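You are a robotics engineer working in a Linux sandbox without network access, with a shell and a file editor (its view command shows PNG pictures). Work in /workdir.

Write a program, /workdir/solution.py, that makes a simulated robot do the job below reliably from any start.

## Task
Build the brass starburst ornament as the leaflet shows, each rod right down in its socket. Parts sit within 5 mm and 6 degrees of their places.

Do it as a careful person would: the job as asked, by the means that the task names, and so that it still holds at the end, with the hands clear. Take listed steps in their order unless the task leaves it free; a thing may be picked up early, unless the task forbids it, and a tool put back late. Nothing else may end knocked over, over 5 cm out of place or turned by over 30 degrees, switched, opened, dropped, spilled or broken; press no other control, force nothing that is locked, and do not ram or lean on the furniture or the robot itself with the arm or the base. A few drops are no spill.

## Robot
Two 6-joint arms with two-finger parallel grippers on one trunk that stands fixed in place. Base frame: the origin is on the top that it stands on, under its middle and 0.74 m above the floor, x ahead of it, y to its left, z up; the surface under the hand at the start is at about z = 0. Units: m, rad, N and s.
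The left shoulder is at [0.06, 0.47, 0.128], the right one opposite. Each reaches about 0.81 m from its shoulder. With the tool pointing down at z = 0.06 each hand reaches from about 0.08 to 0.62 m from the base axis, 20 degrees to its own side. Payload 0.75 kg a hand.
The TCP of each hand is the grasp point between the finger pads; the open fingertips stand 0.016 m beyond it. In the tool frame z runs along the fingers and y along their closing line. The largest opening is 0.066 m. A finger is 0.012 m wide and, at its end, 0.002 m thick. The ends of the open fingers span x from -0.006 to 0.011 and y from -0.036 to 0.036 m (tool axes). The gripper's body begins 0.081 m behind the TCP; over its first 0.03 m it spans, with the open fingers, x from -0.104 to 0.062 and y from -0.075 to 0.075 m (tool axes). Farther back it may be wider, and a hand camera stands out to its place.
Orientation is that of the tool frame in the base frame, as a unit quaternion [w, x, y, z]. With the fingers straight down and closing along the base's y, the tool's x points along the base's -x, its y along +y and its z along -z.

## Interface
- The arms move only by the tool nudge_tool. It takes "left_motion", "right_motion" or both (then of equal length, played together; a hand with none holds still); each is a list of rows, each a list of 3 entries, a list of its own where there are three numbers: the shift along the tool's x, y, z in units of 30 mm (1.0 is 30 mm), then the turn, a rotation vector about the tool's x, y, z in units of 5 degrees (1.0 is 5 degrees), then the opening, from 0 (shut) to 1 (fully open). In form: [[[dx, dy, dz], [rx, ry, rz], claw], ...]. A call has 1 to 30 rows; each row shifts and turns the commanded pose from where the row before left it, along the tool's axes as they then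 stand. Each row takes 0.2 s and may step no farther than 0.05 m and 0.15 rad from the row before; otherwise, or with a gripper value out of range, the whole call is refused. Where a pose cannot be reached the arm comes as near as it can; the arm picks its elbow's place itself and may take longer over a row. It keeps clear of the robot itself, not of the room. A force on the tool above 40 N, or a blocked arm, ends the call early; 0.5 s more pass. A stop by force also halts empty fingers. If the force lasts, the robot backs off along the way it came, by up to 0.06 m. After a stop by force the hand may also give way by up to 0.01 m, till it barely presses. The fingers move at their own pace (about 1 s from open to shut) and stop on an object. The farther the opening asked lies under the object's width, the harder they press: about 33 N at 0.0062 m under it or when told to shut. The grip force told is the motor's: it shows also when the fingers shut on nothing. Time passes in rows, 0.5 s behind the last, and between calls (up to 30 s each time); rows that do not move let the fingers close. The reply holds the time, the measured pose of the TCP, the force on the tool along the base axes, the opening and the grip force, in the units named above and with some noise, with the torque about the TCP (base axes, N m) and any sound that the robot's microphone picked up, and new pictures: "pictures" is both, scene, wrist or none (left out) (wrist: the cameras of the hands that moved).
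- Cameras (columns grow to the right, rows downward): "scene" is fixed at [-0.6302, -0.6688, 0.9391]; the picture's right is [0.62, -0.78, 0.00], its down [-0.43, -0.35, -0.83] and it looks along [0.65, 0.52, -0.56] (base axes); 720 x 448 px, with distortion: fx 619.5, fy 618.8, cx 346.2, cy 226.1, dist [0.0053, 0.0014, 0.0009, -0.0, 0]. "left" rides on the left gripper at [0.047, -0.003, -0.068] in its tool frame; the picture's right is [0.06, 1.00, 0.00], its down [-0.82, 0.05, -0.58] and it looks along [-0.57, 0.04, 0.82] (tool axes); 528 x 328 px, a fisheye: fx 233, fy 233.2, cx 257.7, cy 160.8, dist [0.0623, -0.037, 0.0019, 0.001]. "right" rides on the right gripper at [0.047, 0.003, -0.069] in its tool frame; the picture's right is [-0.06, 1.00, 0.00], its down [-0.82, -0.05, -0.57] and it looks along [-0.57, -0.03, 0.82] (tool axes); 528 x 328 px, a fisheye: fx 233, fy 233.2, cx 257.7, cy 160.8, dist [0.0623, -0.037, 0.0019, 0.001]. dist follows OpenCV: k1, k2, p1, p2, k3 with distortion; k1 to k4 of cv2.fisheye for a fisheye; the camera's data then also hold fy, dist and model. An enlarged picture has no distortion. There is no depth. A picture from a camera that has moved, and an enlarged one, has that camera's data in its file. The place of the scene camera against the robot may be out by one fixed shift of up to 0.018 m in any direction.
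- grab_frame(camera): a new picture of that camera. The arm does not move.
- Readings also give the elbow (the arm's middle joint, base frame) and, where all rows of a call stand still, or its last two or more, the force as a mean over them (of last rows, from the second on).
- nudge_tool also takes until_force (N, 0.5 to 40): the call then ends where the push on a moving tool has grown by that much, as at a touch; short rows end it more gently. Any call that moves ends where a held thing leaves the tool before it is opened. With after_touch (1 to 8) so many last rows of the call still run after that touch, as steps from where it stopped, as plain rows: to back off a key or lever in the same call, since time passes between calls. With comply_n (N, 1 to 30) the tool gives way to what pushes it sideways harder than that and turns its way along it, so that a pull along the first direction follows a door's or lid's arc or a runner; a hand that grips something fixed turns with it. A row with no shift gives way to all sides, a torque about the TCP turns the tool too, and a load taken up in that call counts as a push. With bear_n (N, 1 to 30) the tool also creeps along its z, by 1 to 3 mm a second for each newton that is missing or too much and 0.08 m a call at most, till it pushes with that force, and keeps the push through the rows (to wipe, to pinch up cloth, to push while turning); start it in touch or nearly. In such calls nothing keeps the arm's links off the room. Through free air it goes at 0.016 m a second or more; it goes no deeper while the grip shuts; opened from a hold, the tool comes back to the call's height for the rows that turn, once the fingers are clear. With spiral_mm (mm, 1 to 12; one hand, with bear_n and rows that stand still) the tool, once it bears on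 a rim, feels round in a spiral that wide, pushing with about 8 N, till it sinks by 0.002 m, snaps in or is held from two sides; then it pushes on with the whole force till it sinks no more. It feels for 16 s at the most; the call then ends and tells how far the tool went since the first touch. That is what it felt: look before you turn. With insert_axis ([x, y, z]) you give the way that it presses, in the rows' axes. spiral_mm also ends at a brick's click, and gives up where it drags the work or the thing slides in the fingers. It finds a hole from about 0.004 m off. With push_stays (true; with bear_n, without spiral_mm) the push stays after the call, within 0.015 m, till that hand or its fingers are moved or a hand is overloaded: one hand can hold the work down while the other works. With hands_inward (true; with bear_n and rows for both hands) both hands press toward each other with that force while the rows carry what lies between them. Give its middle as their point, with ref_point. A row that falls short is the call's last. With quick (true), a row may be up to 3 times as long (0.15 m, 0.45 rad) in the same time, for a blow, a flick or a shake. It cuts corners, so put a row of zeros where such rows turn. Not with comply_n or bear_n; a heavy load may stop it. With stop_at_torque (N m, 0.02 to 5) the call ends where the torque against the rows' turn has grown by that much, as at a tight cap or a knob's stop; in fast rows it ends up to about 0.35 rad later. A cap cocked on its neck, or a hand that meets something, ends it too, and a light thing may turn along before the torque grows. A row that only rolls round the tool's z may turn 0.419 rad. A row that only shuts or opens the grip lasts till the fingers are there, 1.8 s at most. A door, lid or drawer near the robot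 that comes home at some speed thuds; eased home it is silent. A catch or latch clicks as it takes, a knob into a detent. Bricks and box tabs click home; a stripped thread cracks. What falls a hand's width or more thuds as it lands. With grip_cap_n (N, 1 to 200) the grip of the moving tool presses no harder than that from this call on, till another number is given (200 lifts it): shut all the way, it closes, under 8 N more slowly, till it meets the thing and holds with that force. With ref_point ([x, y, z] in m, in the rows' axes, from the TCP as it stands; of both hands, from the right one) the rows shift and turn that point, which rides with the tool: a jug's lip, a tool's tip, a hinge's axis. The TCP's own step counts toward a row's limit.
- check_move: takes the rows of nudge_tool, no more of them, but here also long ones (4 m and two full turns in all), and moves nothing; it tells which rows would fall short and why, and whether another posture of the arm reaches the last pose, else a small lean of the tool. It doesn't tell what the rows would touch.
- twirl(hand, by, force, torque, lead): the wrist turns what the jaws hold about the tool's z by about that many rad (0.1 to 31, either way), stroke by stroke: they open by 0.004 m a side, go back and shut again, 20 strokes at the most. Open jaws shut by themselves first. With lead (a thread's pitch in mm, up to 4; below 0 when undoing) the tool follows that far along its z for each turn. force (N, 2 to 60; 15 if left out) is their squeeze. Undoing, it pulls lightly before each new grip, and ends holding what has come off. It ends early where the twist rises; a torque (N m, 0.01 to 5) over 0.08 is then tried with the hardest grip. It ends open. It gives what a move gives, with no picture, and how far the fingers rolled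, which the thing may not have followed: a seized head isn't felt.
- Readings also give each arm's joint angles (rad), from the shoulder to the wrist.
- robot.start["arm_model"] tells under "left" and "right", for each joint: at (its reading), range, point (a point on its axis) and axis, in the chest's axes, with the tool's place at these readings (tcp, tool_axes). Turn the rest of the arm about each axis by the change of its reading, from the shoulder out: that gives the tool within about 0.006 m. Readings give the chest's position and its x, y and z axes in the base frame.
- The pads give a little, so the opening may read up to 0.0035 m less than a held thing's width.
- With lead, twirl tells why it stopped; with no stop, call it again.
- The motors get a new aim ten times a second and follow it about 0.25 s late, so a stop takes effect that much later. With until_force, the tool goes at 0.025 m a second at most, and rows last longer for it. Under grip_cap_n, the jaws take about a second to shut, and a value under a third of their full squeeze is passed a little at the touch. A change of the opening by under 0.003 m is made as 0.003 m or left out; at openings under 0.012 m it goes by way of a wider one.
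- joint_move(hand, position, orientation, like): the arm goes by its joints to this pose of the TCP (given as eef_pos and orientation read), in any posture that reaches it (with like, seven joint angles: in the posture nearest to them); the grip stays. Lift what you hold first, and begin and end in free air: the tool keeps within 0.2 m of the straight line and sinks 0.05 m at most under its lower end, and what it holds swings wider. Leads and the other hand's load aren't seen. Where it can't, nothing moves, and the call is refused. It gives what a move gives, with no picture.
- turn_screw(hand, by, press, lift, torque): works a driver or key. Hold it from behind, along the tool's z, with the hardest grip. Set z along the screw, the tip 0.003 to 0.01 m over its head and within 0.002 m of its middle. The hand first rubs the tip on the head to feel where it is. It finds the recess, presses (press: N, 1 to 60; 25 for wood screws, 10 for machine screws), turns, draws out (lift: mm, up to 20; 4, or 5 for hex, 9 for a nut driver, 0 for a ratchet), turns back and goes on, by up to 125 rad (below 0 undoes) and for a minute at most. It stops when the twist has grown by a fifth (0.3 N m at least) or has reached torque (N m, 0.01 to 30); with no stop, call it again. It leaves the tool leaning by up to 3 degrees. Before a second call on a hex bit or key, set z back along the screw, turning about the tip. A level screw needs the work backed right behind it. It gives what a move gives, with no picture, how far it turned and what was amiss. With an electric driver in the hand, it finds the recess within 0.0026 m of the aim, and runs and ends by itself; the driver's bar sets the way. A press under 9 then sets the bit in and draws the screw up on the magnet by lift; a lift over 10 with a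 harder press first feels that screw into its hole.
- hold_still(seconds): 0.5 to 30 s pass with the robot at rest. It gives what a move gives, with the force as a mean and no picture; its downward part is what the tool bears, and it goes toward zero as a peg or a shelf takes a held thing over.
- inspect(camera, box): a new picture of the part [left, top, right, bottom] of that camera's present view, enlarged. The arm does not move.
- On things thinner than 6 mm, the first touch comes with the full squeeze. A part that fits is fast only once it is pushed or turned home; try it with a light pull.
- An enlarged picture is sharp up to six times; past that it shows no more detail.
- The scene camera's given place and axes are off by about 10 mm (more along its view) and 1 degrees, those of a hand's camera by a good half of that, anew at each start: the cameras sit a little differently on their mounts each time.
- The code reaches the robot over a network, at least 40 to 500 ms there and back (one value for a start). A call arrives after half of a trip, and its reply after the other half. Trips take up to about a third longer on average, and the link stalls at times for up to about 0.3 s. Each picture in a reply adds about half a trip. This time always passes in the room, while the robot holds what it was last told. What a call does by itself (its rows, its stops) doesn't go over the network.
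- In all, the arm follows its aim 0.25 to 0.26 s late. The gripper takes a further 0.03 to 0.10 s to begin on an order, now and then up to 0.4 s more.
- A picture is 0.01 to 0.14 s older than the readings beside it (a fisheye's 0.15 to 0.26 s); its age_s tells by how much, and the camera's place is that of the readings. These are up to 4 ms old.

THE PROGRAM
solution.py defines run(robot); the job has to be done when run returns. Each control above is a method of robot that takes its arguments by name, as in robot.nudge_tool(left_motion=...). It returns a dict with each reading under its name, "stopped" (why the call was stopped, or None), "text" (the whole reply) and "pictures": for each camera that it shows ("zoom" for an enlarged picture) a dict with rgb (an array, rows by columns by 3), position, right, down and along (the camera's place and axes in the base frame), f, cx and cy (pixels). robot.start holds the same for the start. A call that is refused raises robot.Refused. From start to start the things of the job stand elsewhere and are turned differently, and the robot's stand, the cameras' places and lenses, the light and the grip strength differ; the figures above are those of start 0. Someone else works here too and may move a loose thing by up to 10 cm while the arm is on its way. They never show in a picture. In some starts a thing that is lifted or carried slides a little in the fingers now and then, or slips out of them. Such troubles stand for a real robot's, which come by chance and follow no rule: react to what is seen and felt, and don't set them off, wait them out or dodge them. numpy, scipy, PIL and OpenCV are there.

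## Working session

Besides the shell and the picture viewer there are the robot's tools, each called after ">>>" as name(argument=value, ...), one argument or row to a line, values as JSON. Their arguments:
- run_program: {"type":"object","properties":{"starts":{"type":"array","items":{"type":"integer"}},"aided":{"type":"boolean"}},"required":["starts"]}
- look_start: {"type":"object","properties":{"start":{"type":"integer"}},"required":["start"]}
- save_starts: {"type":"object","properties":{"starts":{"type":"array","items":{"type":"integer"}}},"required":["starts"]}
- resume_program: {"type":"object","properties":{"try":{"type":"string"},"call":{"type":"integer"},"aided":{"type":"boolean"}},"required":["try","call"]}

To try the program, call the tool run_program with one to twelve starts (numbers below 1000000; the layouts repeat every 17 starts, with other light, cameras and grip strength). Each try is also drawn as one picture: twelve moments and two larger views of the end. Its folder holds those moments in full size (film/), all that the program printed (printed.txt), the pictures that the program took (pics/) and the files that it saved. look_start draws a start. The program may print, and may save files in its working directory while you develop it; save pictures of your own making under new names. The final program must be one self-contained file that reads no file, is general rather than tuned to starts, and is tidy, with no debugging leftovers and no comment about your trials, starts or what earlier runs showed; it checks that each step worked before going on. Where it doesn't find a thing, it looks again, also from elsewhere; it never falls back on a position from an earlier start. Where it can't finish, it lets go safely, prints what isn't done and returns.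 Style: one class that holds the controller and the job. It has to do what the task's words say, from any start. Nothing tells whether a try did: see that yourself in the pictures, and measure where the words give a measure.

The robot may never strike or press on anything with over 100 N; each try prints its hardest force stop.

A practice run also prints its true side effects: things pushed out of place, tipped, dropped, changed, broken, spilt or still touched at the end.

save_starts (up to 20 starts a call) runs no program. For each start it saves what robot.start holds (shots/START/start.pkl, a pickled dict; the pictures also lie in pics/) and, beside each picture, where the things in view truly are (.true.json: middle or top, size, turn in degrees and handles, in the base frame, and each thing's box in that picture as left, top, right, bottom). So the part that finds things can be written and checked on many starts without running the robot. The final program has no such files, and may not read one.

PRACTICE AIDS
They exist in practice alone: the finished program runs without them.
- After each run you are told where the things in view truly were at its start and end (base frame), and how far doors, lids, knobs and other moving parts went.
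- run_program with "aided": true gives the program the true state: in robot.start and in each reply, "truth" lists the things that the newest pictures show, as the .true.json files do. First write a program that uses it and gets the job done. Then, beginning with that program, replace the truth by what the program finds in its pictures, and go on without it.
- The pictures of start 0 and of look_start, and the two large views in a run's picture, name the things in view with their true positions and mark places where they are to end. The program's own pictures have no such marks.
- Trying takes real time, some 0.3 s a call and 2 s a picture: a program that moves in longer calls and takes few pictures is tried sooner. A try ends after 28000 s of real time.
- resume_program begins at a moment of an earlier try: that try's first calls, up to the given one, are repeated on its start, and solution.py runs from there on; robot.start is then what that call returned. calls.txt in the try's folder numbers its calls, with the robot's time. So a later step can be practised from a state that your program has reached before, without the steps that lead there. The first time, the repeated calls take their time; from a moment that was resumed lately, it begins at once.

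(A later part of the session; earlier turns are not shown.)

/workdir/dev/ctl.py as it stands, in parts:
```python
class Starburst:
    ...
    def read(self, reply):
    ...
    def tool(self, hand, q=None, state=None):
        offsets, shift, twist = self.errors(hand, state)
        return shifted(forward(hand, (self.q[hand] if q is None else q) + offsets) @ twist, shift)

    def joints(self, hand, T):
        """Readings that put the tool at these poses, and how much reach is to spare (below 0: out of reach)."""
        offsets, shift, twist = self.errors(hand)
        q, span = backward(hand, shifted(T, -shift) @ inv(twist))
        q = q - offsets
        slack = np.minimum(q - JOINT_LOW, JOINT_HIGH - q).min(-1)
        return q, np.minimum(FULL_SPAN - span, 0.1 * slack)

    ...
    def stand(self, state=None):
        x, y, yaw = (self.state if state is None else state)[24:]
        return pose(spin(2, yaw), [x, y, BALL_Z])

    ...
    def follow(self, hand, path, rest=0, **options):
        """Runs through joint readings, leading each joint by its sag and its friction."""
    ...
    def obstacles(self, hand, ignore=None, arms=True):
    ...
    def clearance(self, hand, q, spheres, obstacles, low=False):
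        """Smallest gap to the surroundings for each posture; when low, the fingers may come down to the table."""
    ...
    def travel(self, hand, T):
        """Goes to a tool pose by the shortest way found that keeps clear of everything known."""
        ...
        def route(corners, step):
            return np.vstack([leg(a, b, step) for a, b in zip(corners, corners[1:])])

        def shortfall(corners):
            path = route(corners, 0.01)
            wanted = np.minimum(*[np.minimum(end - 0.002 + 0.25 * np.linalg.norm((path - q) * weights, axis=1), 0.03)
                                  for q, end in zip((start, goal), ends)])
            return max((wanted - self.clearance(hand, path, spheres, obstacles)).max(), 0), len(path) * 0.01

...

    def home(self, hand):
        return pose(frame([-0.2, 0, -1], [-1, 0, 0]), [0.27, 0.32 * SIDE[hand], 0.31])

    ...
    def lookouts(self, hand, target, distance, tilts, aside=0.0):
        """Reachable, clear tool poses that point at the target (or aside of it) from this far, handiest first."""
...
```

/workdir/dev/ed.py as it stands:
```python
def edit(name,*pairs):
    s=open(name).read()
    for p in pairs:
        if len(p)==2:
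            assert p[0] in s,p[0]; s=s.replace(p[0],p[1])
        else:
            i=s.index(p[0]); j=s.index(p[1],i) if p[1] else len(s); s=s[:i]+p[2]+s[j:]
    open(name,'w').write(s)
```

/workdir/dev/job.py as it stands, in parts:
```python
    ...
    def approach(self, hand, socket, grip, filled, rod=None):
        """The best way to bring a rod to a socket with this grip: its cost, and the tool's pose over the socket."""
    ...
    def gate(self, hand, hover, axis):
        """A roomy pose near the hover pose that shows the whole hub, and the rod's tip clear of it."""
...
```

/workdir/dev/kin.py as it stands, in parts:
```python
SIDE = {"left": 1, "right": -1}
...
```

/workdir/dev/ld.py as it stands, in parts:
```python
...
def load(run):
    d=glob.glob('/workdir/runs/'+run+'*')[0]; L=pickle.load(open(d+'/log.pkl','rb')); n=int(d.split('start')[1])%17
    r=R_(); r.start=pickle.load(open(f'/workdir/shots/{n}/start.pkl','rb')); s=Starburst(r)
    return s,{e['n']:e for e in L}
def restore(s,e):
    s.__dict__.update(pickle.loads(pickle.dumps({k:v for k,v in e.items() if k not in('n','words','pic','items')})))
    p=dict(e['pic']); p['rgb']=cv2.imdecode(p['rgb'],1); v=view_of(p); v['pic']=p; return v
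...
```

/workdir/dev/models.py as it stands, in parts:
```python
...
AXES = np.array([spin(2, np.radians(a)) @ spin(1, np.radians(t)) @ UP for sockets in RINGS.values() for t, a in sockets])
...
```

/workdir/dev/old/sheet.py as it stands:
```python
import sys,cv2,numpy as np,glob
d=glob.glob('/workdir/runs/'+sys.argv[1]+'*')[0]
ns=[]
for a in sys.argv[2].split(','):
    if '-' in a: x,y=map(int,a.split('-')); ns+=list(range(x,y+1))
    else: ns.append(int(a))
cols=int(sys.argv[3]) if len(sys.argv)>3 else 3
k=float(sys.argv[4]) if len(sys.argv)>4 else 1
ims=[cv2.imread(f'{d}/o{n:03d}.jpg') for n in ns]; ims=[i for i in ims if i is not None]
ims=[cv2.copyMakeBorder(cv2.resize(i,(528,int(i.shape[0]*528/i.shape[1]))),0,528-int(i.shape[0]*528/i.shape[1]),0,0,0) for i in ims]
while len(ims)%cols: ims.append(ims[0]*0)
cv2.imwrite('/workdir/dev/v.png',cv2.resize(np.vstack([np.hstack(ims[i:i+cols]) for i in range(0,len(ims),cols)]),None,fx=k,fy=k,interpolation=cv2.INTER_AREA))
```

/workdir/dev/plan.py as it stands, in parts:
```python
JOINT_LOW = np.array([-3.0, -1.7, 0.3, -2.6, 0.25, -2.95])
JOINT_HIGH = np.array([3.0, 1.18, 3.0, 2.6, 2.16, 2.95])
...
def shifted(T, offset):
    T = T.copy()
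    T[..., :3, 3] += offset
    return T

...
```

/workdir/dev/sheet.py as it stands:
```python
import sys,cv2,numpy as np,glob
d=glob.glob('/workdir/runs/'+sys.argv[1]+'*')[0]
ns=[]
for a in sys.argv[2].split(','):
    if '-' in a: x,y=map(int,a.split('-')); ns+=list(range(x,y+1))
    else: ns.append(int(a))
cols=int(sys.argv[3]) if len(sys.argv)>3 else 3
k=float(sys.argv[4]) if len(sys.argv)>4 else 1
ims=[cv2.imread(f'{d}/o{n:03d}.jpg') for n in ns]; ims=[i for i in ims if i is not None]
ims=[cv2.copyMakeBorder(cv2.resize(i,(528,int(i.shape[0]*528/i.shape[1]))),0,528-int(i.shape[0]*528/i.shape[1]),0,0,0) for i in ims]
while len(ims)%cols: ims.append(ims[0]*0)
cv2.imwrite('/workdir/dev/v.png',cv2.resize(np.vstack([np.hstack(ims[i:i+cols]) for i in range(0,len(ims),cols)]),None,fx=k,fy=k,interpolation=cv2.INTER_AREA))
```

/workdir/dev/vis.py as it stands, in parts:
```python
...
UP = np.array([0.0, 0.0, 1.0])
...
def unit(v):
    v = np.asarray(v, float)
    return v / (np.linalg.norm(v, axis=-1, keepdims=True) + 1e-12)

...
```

```bash
cd /workdir/dev; ls ../runs/015_start5 | head -20; ls ../runs/015_start5/film; grep -nE "DROP|LOST|TROUBLE|PICK|LAY|lying" ../runs/015_start7/notes.txt | cut -c1-170 | head -70
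```

```text
calls.txt
film
film.png
log.pkl
moves.pkl
notes.txt
o001.jpg
o002.jpg
o003.jpg
o004.jpg
o005.jpg
o006.jpg
o007.jpg
o008.jpg
o009.jpg
o010.jpg
o011.jpg
o012.jpg
o013.jpg
o014.jpg
00_0s.png
01_108s.png
02_423s.png
03_812s.png
04_1536s.png
05_2334s.png
06_3187s.png
07_3920s.png
08_5345s.png
09_6569s.png
10_8501s.png
11_9355s.png
20:149  PICK left gold left [0.35 0.36 0.16] 16.0 0.0146 0.15 0.0824 0.0367 270 0
28:182  DROP 0 [0.23 0.08 0.3 ]
30:185  TROUBLE the rod slipped out of the fingers
31:187 #17 LOST [0.18 0.06 0.25] 0.0
39:208 #24 lying left 0.76 [274.49 -14.65   5.03 233.77 113.48  40.34]
40:208  PICK right gold table [ 0.28 -0.02  0.  ] -68.0 0.0146 0.85 0.0423 0.0231 0 0.0003
42:224  TROUBLE the rod is not where it was
52:262 #34 lying left 0.72 [275.24 -15.16   6.2  209.24 107.06   1.07]
54:268 #36 lying left 0.84 [277.07 -12.34   5.91 206.87 107.33  -2.61]
55:268  PICK right gold table [ 0.28 -0.02  0.01] -54.0 0.0146 0.72 0.0616 0.0289 0 0.0003
75:327  PICK right black right [ 0.31 -0.23  0.13] 0.0 0.0146 0.15 0.0758 0.0311 150 0
96:382  PICK right black right [ 0.31 -0.34  0.13] 0.0 0.0146 0.1 0.0779 0.0309 255 0
104:413  DROP 2 [ 0.14 -0.15  0.34]
106:416  TROUBLE the rod slipped out of the fingers
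107:418 #56 LOST [ 0.11 -0.1   0.3 ] 0.0
150:649 #96 lying right 0.34 [ 83.82 -59.24  42.02 197.51 -52.76  36.7 ]
154:678 #100 lying right 0.39 [ 128.36  -26.96   58.03   64.94 -104.67    3.86]
156:686 #102 lying right 0.76 [101.8  -58.78   9.3   38.62  36.08   6.75]
157:686  PICK right black table [ 0.11 -0.07  0.01] 66.0 0.0058 18.44 0.016 0.0049 135 0.0042
159:705  TROUBLE the rod is not where it was
167:743 #110 lying right 0.35 [117.96  22.96  14.08  99.7  -79.21  61.23]
197:924 #138 lying right 0.42 [120.    35.82  21.21 100.46 -76.39  16.52]
243:1284  TROUBLE a black-tipped rod is nowhere to be seen
246:1295 #186 lying right 0.4 [111.63  56.33  11.77 102.89 -57.28   8.31]
248:1307 #188 lying right 0.23 [ 21.4  -66.48  16.65 130.51 -51.4   46.06]
278:1492 #216 lying right 0.38 [ 109.31   -8.15   56.65   92.02 -120.52   48.34]
281:1516 #219 lying right 0.37 [ 101.36 -116.78    7.14  104.56  -14.18   56.73]
282:1516  TROUBLE found no clear way
286:1532 #223 lying right 0.37 [121.65  35.45  18.3  101.85 -69.99  56.86]
315:1717 #250 lying right 0.35 [124.58  21.06  20.86  96.95 -83.4   57.2 ]
318:1738 #253 lying right 0.4 [  99.21 -114.7     6.82  108.85   -1.16    3.4 ]
319:1738  TROUBLE found no clear way
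323:1755 #257 lying right 0.34 [121.69  34.77  16.71 102.33 -70.01  57.23]
326:1777 #260 lying right 0.45 [133.08 -61.14  21.54  23.46 -60.51  52.83]
354:1948 #286 lying right 0.38 [ 109.52   -7.65   55.62   92.21 -120.11   48.65]
357:1971 #289 lying right 0.42 [ 102.16  -24.57   50.35  103.33 -128.87    4.35]
358:1971  TROUBLE found no clear way
362:1988 #293 lying right 0.4 [127.03  47.08   8.36 102.3  -64.17  11.22]
391:2174 #320 lying right 0.49 [ 95.37 -88.38  18.77 121.5    6.36  76.54]
394:2197 #323 lying right 0.44 [ 102.43 -117.52    8.48  103.34  -13.     53.99]
395:2197  TROUBLE found no clear way
399:2214 #327 lying right 0.39 [121.65  36.95  12.64 101.13 -75.15   9.68]
402:2235 #330 lying right 0.47 [134.97 -61.6   21.15  25.24 -54.16  51.14]
430:2407 #356 lying right 0.51 [112.58  57.62  13.41 105.32 -56.13  11.79]
432:2420 #358 lying right 0.61 [-36.6  -70.01   8.73  76.9  -62.66   1.01]
433:2420  TROUBLE found no clear way
436:2437 #361 lying right 0.42 [ 104.19  -38.37   55.43   98.28 -144.61   14.52]
466:2624 #389 lying right 0.41 [ 95.86 -86.6   15.64 121.46   6.02  76.97]
469:2644 #392 lying right 0.43 [ 101.83  -23.95   50.68  105.08 -129.1     6.76]
470:2644  TROUBLE found no clear way
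474:2660 #396 lying right 0.34 [100.82 -52.01  14.53  79.97  48.24  64.64]
476:2667 #398 lying right 0.37 [  9.35  53.92  18.48  79.33 -32.02  45.19]
505:2851 #425 lying right 0.35 [125.44  20.86  20.86  96.68 -83.29  57.23]
508:2875 #428 lying right 0.41 [ 101.62 -115.33    9.83  104.07  -13.01   60.03]
509:2875  TROUBLE found no clear way
513:2892 #432 lying right 0.31 [107.03 -53.95  49.22 110.95  59.91  45.15]
516:2911 #435 lying right 0.82 [102.83 -62.71   9.41 106.68  51.04   2.92]
517:2911  PICK right black table [ 0.1  -0.07  0.01] -68.0 0.0146 15.43 0.0295 0.0022 345 0.0031
519:2923  TROUBLE the rod is not where it was
527:2956 #443 lying right 0.27 [148.61  18.39  20.22  95.25 -74.1   60.16]
532:2993 #448 lying right 0.26 [119.64  17.38  15.38  98.16 -83.74  63.43]
542:3073 #458 lying right 0.32 [130.88  30.55  15.44  97.9  -71.67  53.63]
573:3269 #487 lying right 0.53 [119.51  51.6   20.34 104.2  -57.28  50.45]
575:3283 #489 lying right 0.36 [111.47 -58.03  14.33  34.2  -65.17  97.85]
576:3283  TROUBLE found no clear way
579:3301 #492 lying right 0.38 [ 104.2   -37.51   57.5    98.69 -144.26   17.89]
595:3394 #508 lying right 0.51 [ 225.55 -219.25   19.42  216.9  -323.68   64.3 ]
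615:3514 #526 lying right 0.35 [125.48  26.2   13.72  98.4  -78.61  49.46]
618:3537 #529 lying right 0.42 [ 101.86 -118.59    8.79  104.57  -14.8    55.87]
619:3537  TROUBLE found no clear way
```

View /workdir/runs/015_start5/film.png

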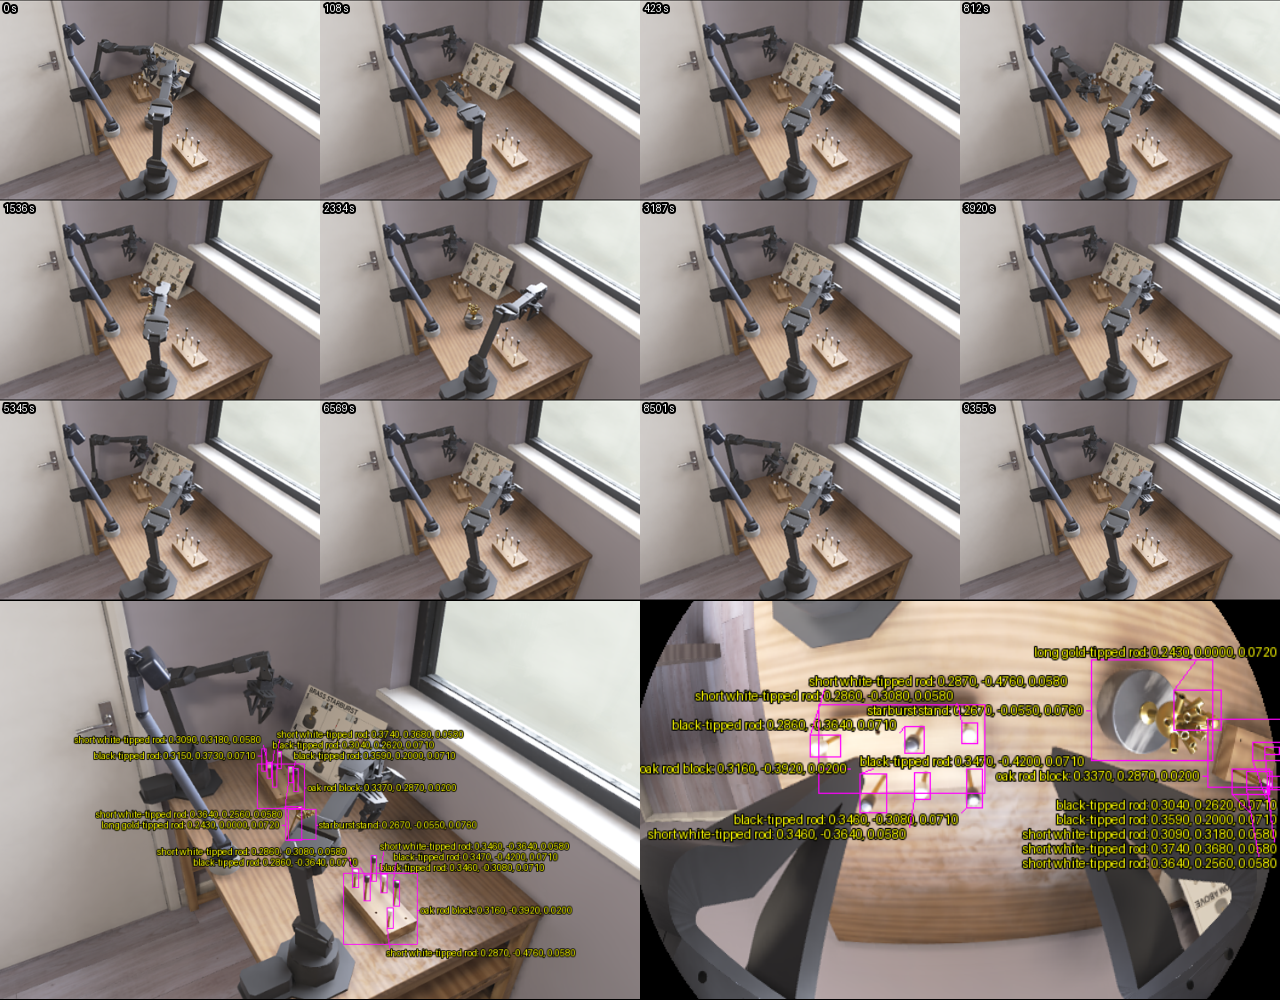

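View /workdir/runs/015_start7/film.png

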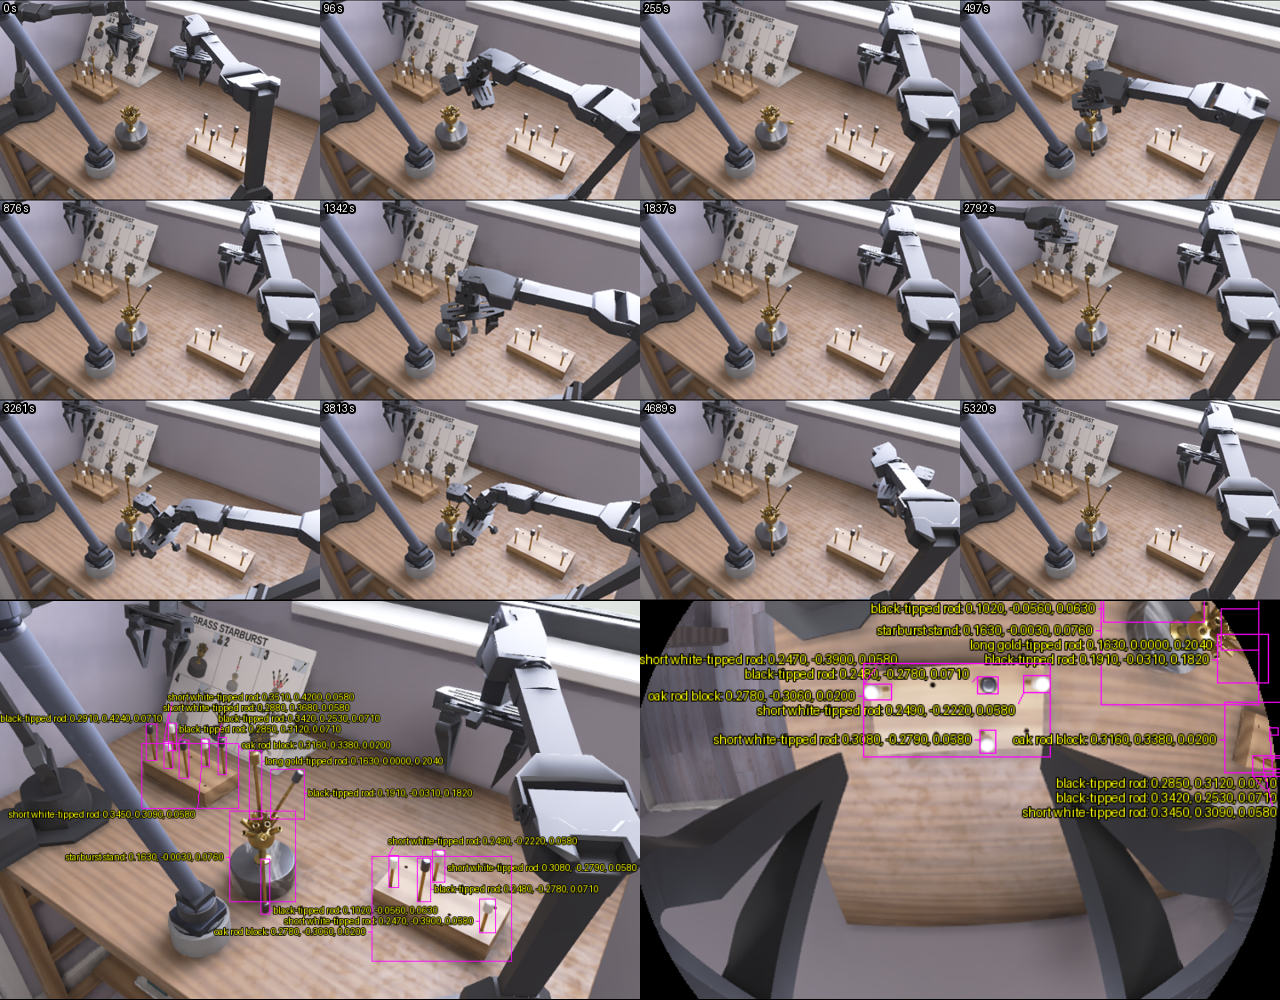

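```bash
cd /workdir/dev; grep -nE "DROP|LOST|TROUBLE|PICK.*table|LAY|lying" ../runs/015_start1/notes.txt | cut -c1-150 | head -50; echo;  grep -nE "DROP|LOST|TROUBLE|PICK.*table|LAY|lying|STOP" ../runs/015_start16/notes.txt | cut -c1-150 | head -50; echo; grep -nE "DROP|LOST|lying" ../runs/015_start5/notes.txt | cut -c1-120 | head -12; python3 sheet.py 015_start7 24,96,100,102,110,138 3 0.9; cp v.png v1.png
```

```text
49:223  DROP 1 [0.24 0.17 0.25]
51:225  TROUBLE the rod slipped out of the fingers
52:226 #27 LOST [0.22 0.15 0.23] 0.0
60:243 #34 lying left 0.87 [174.37 212.1    4.04 278.58 166.71  -4.71]
61:243  PICK left black table [0.16 0.22 0.01] -54.0 0.0146 0.69 0.0373 0.0301 0 0.0003
149:443  DROP 5 [ 0.33 -0.12  0.22]
151:446  TROUBLE the rod slipped out of the fingers
152:447 #71 LOST [ 0.29 -0.06  0.21] 0.0
162:468 #80 lying right 0.56 [ 276.34 -186.44    5.87  341.48  -93.06    0.17]
164:479 #82 lying right 0.69 [ 278.85 -187.78    2.75  340.58  -92.     -0.56]
166:485 #84 lying right 0.73 [ 276.97 -187.      3.95  339.61  -91.88   -0.99]
168:492 #86 lying right 0.79 [ 280.45 -186.13    4.18  343.05  -91.01   -1.11]
169:492  PICK right black table [ 0.27 -0.2   0.01] -68.0 0.0146 14.22 0.0211 0.0028 345 0.0031
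219:614  DROP 7 [ 0.15 -0.11  0.29]
221:616  TROUBLE the rod slipped out of the fingers
222:618 #106 LOST [ 0.15 -0.1   0.25] 0.0
237:655 #120 lying right 0.48 [ 318.12 -201.13   52.9   403.56 -225.79   49.45]
269:809 #150 lying left 0.77 [418.33 123.38   7.36 478.09 189.22   3.4 ]
270:809  PICK left white table [0.41 0.12 0.01] -68.0 0.0146 0.75 0.0512 0.0206 0 0.0
278:833  TROUBLE found no clear way
281:836  TROUBLE found no clear way
284:839  TROUBLE found no clear way
287:842  TROUBLE found no clear way
290:846  TROUBLE found no clear way
293:849  TROUBLE found no clear way
296:852  TROUBLE found no clear way
299:856  TROUBLE found no clear way
302:859  TROUBLE found no clear way
305:862  TROUBLE found no clear way
308:865  TROUBLE found no clear way
311:868  TROUBLE found no clear way
389:1051  DROP 10 [0.39 0.38 0.15]
390:1054  TROUBLE the rod slipped out of the fingers
391:1055 #182 LOST [0.35 0.3  0.13] 0.0
401:1080 #191 lying left 1.0 [358.89 299.62  48.79 390.57 382.6   43.17]
402:1080  PICK left white table [0.35 0.29 0.05] -54.0 0.0146 11.92 0.0678 0.0019 0 0.0002

30:162  DROP 0 [0.35 0.37 0.27]
32:165  TROUBLE the rod slipped out of the fingers
33:166 #19 LOST [0.35 0.37 0.26] 0.0
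66:290 #49 lying left 0.74 [337.66 498.72   8.13 366.86 368.01  45.3 ]
68:295 #51 lying left 0.68 [336.5  500.32   4.21 370.05 365.46   1.19]
70:300 #53 lying left 0.92 [335.96 501.59   4.44 368.06 366.55  -3.  ]
71:300  PICK left gold table [0.33 0.51 0.01] -90.0 0.0058 19.72 0.0827 -0.0007 345 0.0007
76:318  LAY left [-89.9 -89.9] [0.08 0.14 0.01] [ 0.5  -0.87 -0.03] [0.08 0.08 0.07] 0.034 0.11
77:340  TROUBLE a fallen rod had to be moved into the open first
85:363 #62 lying left 0.84 [ 94.21 136.9    6.53 162.44  15.98  -0.2 ]
86:363  PICK left gold table [0.09 0.15 0.01] -68.0 0.0146 0.53 0.0203 0.0296 0 0.0
209:630  DROP 5 [ 0.34 -0.14  0.22]
210:633  TROUBLE the rod slipped out of the fingers
211:634 #114 LOST [ 0.34 -0.1   0.19] 0.0
221:657 #123 lying right 0.68 [ 365.6  -206.85    5.45  320.44 -102.39   -1.21]
223:663 #125 lying right 0.84 [ 362.83 -204.72    1.18  317.16 -100.31   -1.95]
224:663  PICK right black table [ 0.37 -0.21  0.01] -54.0 0.0146 3.79 0.0724 0.0083 0 0.0003
312:843  DROP 7 [ 0.41 -0.04  0.21]
313:846  TROUBLE the rod slipped out of the fingers
314:847 #160 LOST [0.38 0.02 0.16] 0.0
324:868 #169 lying right 0.73 [284.51 -15.92   6.36 373.25 -10.55   2.21]
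326:875 #171 lying right 0.78 [287.69 -15.75   5.24 376.26  -8.64   0.19]
327:875  PICK left white table [ 0.28 -0.02  0.01] -54.0 0.0146 0.8 0.0493 0.0207 0 0.0003
393:1032  STOPPED stopped in row 9 (left hand): the held thing left the tool; the commanded pose is now the measured one
394:1032  TROUBLE stopped in row 9 (left hand): the held thing left the tool; the commanded pose is now the measured one
395:1033 #198 LOST [0.32 0.42 0.1 ] 0.0
405:1065 #207 lying left 0.51 [337.38 497.84  14.23 317.79 415.85  42.78]
408:1081 #210 lying left 0.5 [342.05 411.25  54.19 265.22 442.81  22.21]
473:1279  DROP 12 [ 0.32 -0.17  0.16]
474:1282  TROUBLE the rod slipped out of the fingers
475:1283 #245 LOST [ 0.33 -0.09  0.13] 0.0
489:1319 #258 lying right 0.92 [ 305.69 -223.67   48.52  321.44 -151.88   -1.66]
490:1319  PICK right white table [ 0.3  -0.23  0.05] -54.0 0.0146 15.06 0.0743 0.0006 0 0.0

30:181  DROP 0 [ 0.23 -0.01  0.26]
33:184 #19 LOST [ 0.18 -0.03  0.22] 0.0
41:201 #26 lying left 0.44 [ 180.63 -110.27    5.37  228.97   20.05    6.63]
43:207 #28 lying left 0.39 [336.95 -33.2   11.43 211.53  15.41  46.45]
46:218 #31 lying left 0.48 [133.75 -38.28  10.94 257.13  17.7   42.01]
82:386 #65 lying left 0.38 [216.47  55.27  50.03 264.63 -74.95  43.43]
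85:400 #68 lying left 0.34 [288.78 -26.26   8.16 172.85  45.5   35.19]
87:412 #70 lying left 0.47 [135.33 -37.99  15.49 259.26  17.81  44.6 ]
160:806 #140 lying left 0.41 [215.52  56.16  51.37 266.21 -73.05  43.93]
162:812 #142 lying left 0.41 [362.05  12.24   7.29 223.16  14.58   2.31]
165:825 #145 lying left 0.36 [151.82 -97.79  10.63 230.53  16.76   8.53]
208:1036 #187 lying left 0.39 [215.22  55.81  51.51 266.95 -72.99  44.11]
```

View /workdir/dev/v1.png

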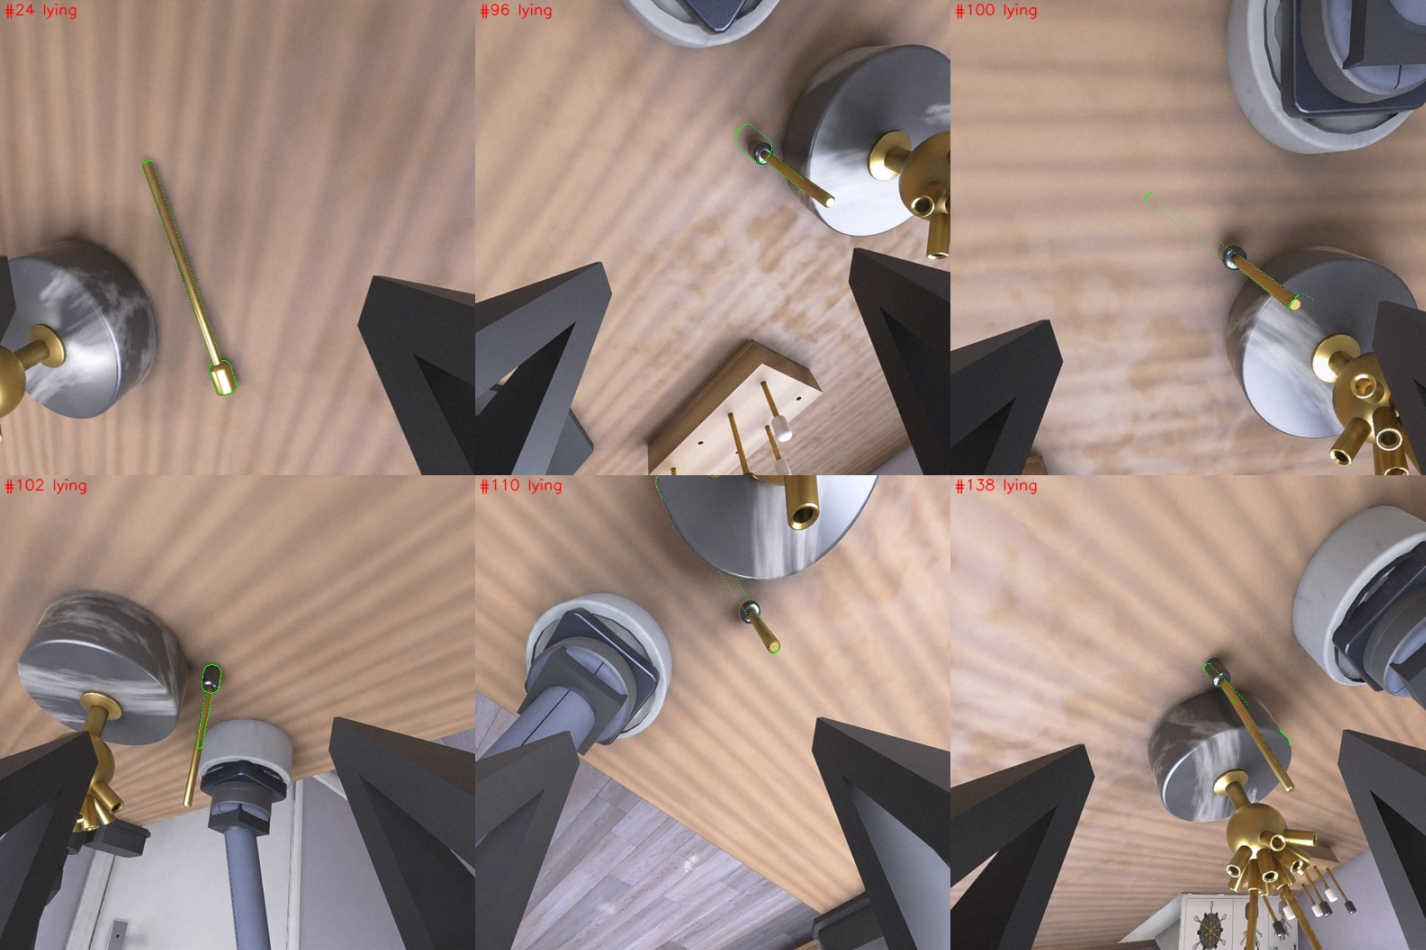

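```bash
cd /workdir/dev; sed -n 270,282p ../runs/015_start1/notes.txt | cut -c1-200; sed -n 311,318p ../runs/015_start1/notes.txt | cut -c1-200; cat > t.py <<'EOF'
exec(open('/workdir/dev/ld.py').read())
s,L=load('015_start1'); s.note=lambda *w,**k: print(*w)
e=[e for n,e in L.items() if n>150 and e['words'][0]=='held'][0]; restore(s,e); hand='left'
print(e['n'],s.q[hand],s.filled,s.target,s.tool(hand)[:3,3])
c,hover=s.approach(hand,s.target,s.held[hand][0],s.filled); print(c,s.last)
G=s.gate(hand,hover,s.stand()[:3,:3]@AXES[s.target]); q=s.joints(hand,G)[0]; print(q,G[:3,3],G[:3,2])
path=s.q[hand]+np.outer(np.linspace(0,1,21),q-s.q[hand]); print(s.clearance(hand,path,s.load(hand),s.obstacles(hand))*1000)
EOF
python3 t.py; python3 sheet.py 015_start5 26,28,31,65,68,70 3 0.9
```

```text
809  PICK left white table [0.41 0.12 0.01] -68.0 0.0146 0.75 0.0512 0.0206 0 0.0
823 #151 pick 0.86 [-0.99 -1.21  1.23] [ 0.2  -0.22 -0.6 ]
825 #152 pick 0.91 [-0.31 -0.45 -0.12] [-0.06  0.05 -0.07]
829  left [0.77 0.93 1.52] [ 0.3 -0.3  0.6]
830  width 0.0133 [ 0.6 -0.1  2.5]
833 #153 held 0.63 0 [ 6.08  0.08 11.7 ] [-68.43   0.46] tipmove [-0.09  0.03] 0.0133 [(0.08, -85.6), (-1.0, -68.2)]
833  INSERT left 10 0.37 0.0323 0.0336
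833  gate 0.73 0.0485 0.0359 [184.08  79.63] 0.14
833  TROUBLE found no clear way
836  INSERT left 10 0.37 0.0323 0.0336
836  gate 0.88 0.0716 0.0525 [167.33 107.32] 0.14
836  TROUBLE found no clear way
839  INSERT left 10 0.37 0.0323 0.0336
868  TROUBLE found no clear way
871  INSERT left 10 0.37 0.0323 0.0336
871  gate 0.57 0.0422 0.0313 [226.37 105.74] 0.0968
890 #154 stand left 0.75 [-0.02  0.12  0.22] [0.16 0.54 0.05]
890 #155 held 0.59 0 [ 6.09  0.09 11.73] [-68.55   0.02] tipmove [-0.15 -0.67] 0.0133 [(-1.0, -68.4)]
893 #156 stand left 0.72 [-2.29 -0.02  0.13] [ 0.13  0.41 -0.08]
893 #157 confirm 0.92 [0.1  1.35] [0.   0.15 0.  ]
903    off 0.33 [ 0.33 -0.02  3.84]
153 [ 0.9   0.61  1.25 -0.36  1.38  1.81] {0, 1, 2, 3, 4, 5, 6} 10 [0.42 0.12 0.07]
0.38048615692151605 (np.float64(0.03235999207463252), np.float64(0.03264095008924383), array([ 1.87,  0.22,  2.38, -2.19,  1.5 , -1.15]))
gate 0.6431453461661811 0.0598452579804277 0.04981073268500482 [343.53 100.03] 0.12452389799272447
[ 1.98  0.14  2.4  -1.74  1.55 -1.88] [0.12 0.12 0.18] [ 0.87 -0.5   0.04]
[ 34.59  10.21 -11.44 -23.08 -25.98 -31.56 -36.91 -34.47 -33.03 -29.38 -23.28 -12.06 -15.88 -16.89   9.22  19.09  25.74  33.04  35.29  43.65  49.81]
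```

View /workdir/dev/v.png

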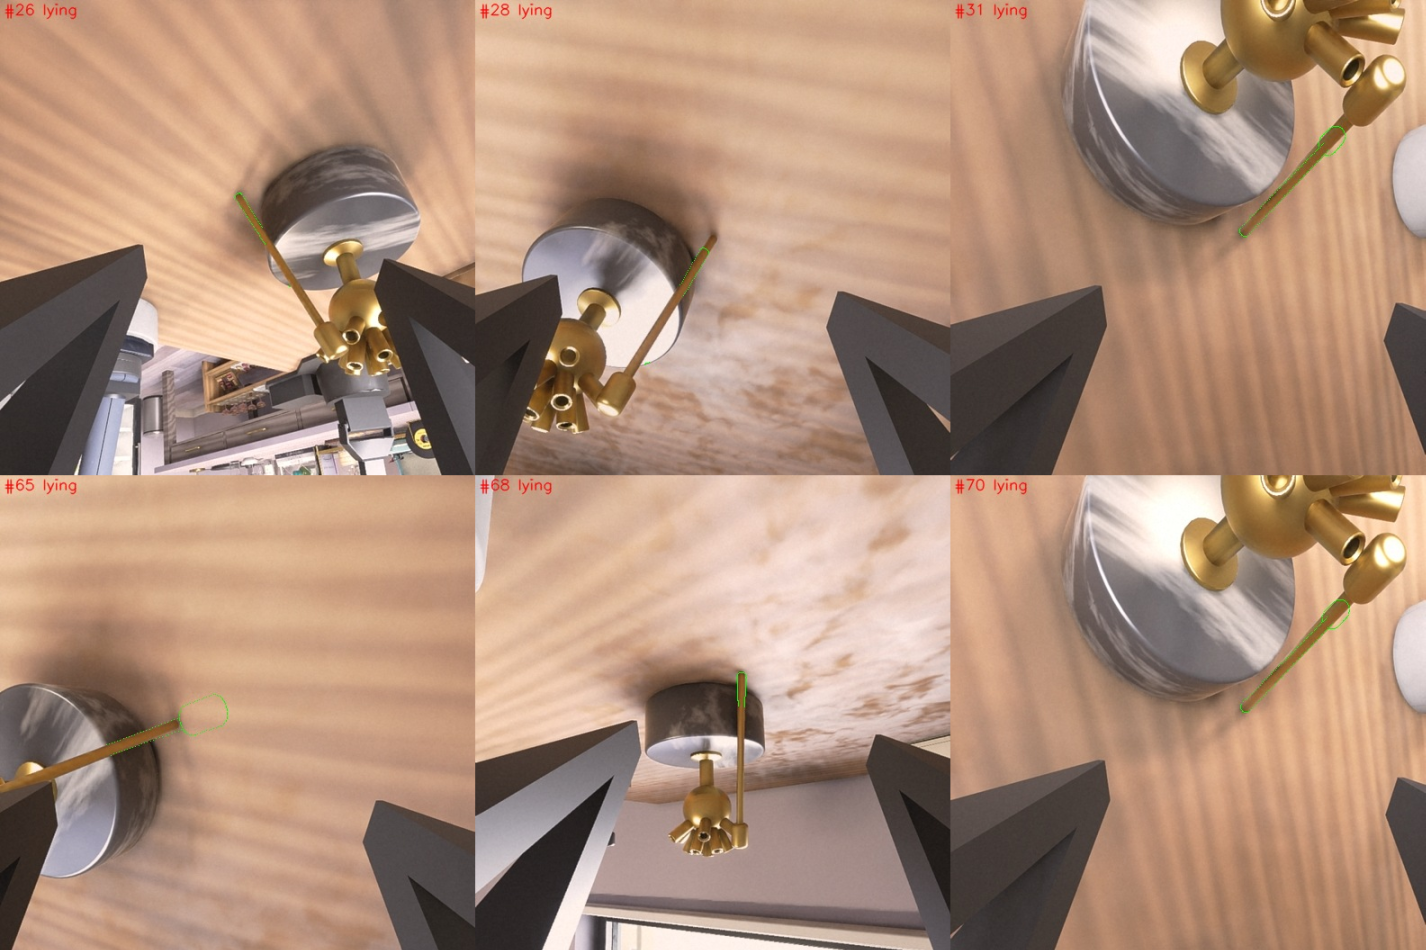

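```bash
cd /workdir/dev; cat > mk.py <<'EOF'
exec(open('/workdir/dev/ld.py').read())
cases=[]; rng=np.random.default_rng(0)
for run in ('015_start1','015_start16','015_start7'):
    s,L=load(run); s.note=lambda *w,**k: None
    es=[e for e in L.values() if e.get('prepared')]
    for k in range(50):
        e=es[rng.integers(len(es))]; restore(s,e); hand=s.working
        place=np.r_[rng.uniform(0,.5),rng.uniform(-.1,.45)*SIDE[hand],0] if k%2 else s.stand()[:3,3]+np.r_[rng.normal(size=2)*.08,-.1]
        P=s.lookouts(hand,place,rng.choice([.15,.21]),(15,30,45),.035)
        if len(P): cases.append((run,e['n'],hand,P[rng.integers(len(P))]))
    if run=='015_start1':
        restore(s,L[153]); c,hover=s.approach('left',s.target,s.held['left'][0],s.filled)
        for k in range(5): cases.append((run,153,'left',s.gate('left',hover,s.stand()[:3,:3]@AXES[s.target])))
pickle.dump(cases,open('cases.pkl','wb')); print(len(cases))
EOF
python3 mk.py; cat > pt.py <<'EOF'
exec(open('/workdir/dev/ld.py').read())
cases=pickle.load(open('cases.pkl','rb')); last=None; out=[]
for run,n,hand,T in cases:
    if run!=last: s,L=load(run); last=run
    restore(s,L[n]); res=[]
    s.follow=lambda hand,path,**k: res.append((len(path),s.clearance(hand,path,s.load(hand),s.obstacles(hand))[len(path)//4:-len(path)//4 or None].min(initial=1)))
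    t0=time.process_time()
    try: s.travel(hand,T)
    except RuntimeError as e: res.append((-1,-1))
    out.append((*res[0],time.process_time()-t0))
out=np.array(out); ok=out[:,0]>0
print('fail',(~ok).sum(),'of',len(ok),'len',out[ok,0].mean(),'mid gap <15mm',(out[ok,1]<.015).sum(),'<25',(out[ok,1]<.025).sum(),'time',out[:,2].mean(),out[:,2].max())
EOF
time python3 pt.py
```

```text
151
fail 3 of 151 len 28.574324324324323 mid gap <15mm 4 <25 8 time 0.32632012546357597 2.9227375749999993
real	0m54.040s
user	0m48.763s
sys	0m4.872s
```

```bash
cd /workdir/dev; cat > e2.py <<'EOF'
from ed import edit
edit('ctl.py',
('        def shortfall(corners):','    def home','''        def rate(corners):
            path = route(corners, 0.01)
            wanted = np.minimum(*[np.minimum(end - 0.002 + 0.25 * np.linalg.norm((path - q) * weights, axis=1), 0.03)
                                  for q, end in zip((start, goal), ends)])
            short = np.maximum(wanted - self.clearance(hand, path, spheres, obstacles), 0)
            return 30 * short.max() + 3 * short.sum() + 0.01 * len(path), short.max(), corners

        def lifted(height):
            lifts = [shifted(P, self.random.uniform(0, height) * unit(
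                UP * self.random.uniform() - P[:3, 2] * self.random.uniform() + 0.3 * self.random.normal(size=3)))
                for P in (self.tool(hand), T)]
            vias, room = self.joints(hand, np.array(lifts))
            return [start, *vias[room > 0], goal]

        def bent(corners):
            i = self.random.integers(1, len(corners))
            via = corners[i] + self.random.choice([0, 0.5]) * (corners[i - 1] - corners[i])
            via = np.clip(via + self.random.normal(size=6) * self.random.uniform(0, 0.1) / weights, JOINT_LOW, JOINT_HIGH)
            return corners[:i] + [via] + corners[i + (i < len(corners) - 1 and self.random.uniform() < 0.6):]

        best = rate([start, goal])
        for attempt in range(600 if best[1] else 0):
            corners = bent(best[2]) if attempt > 100 and attempt % 4 else lifted(0.12 + 0.001 * min(attempt, 130))
            best = min(best, rate(corners), key=lambda b: b[0])
            if attempt >= 25 and best[1] <= 0.00001 * attempt:
                break
        if best[1] > 0.02:
            raise RuntimeError("found no clear way")
        self.follow(hand, route(best[2], 0.025), rest=1)

'''))
EOF
python3 e2.py; time python3 pt.py
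```

```text
fail 0 of 151 len 29.741721854304636 mid gap <15mm 1 <25 1 time 0.27763488352317905 6.318309739
real	0m46.919s
user	0m40.318s
sys	0m6.068s
```

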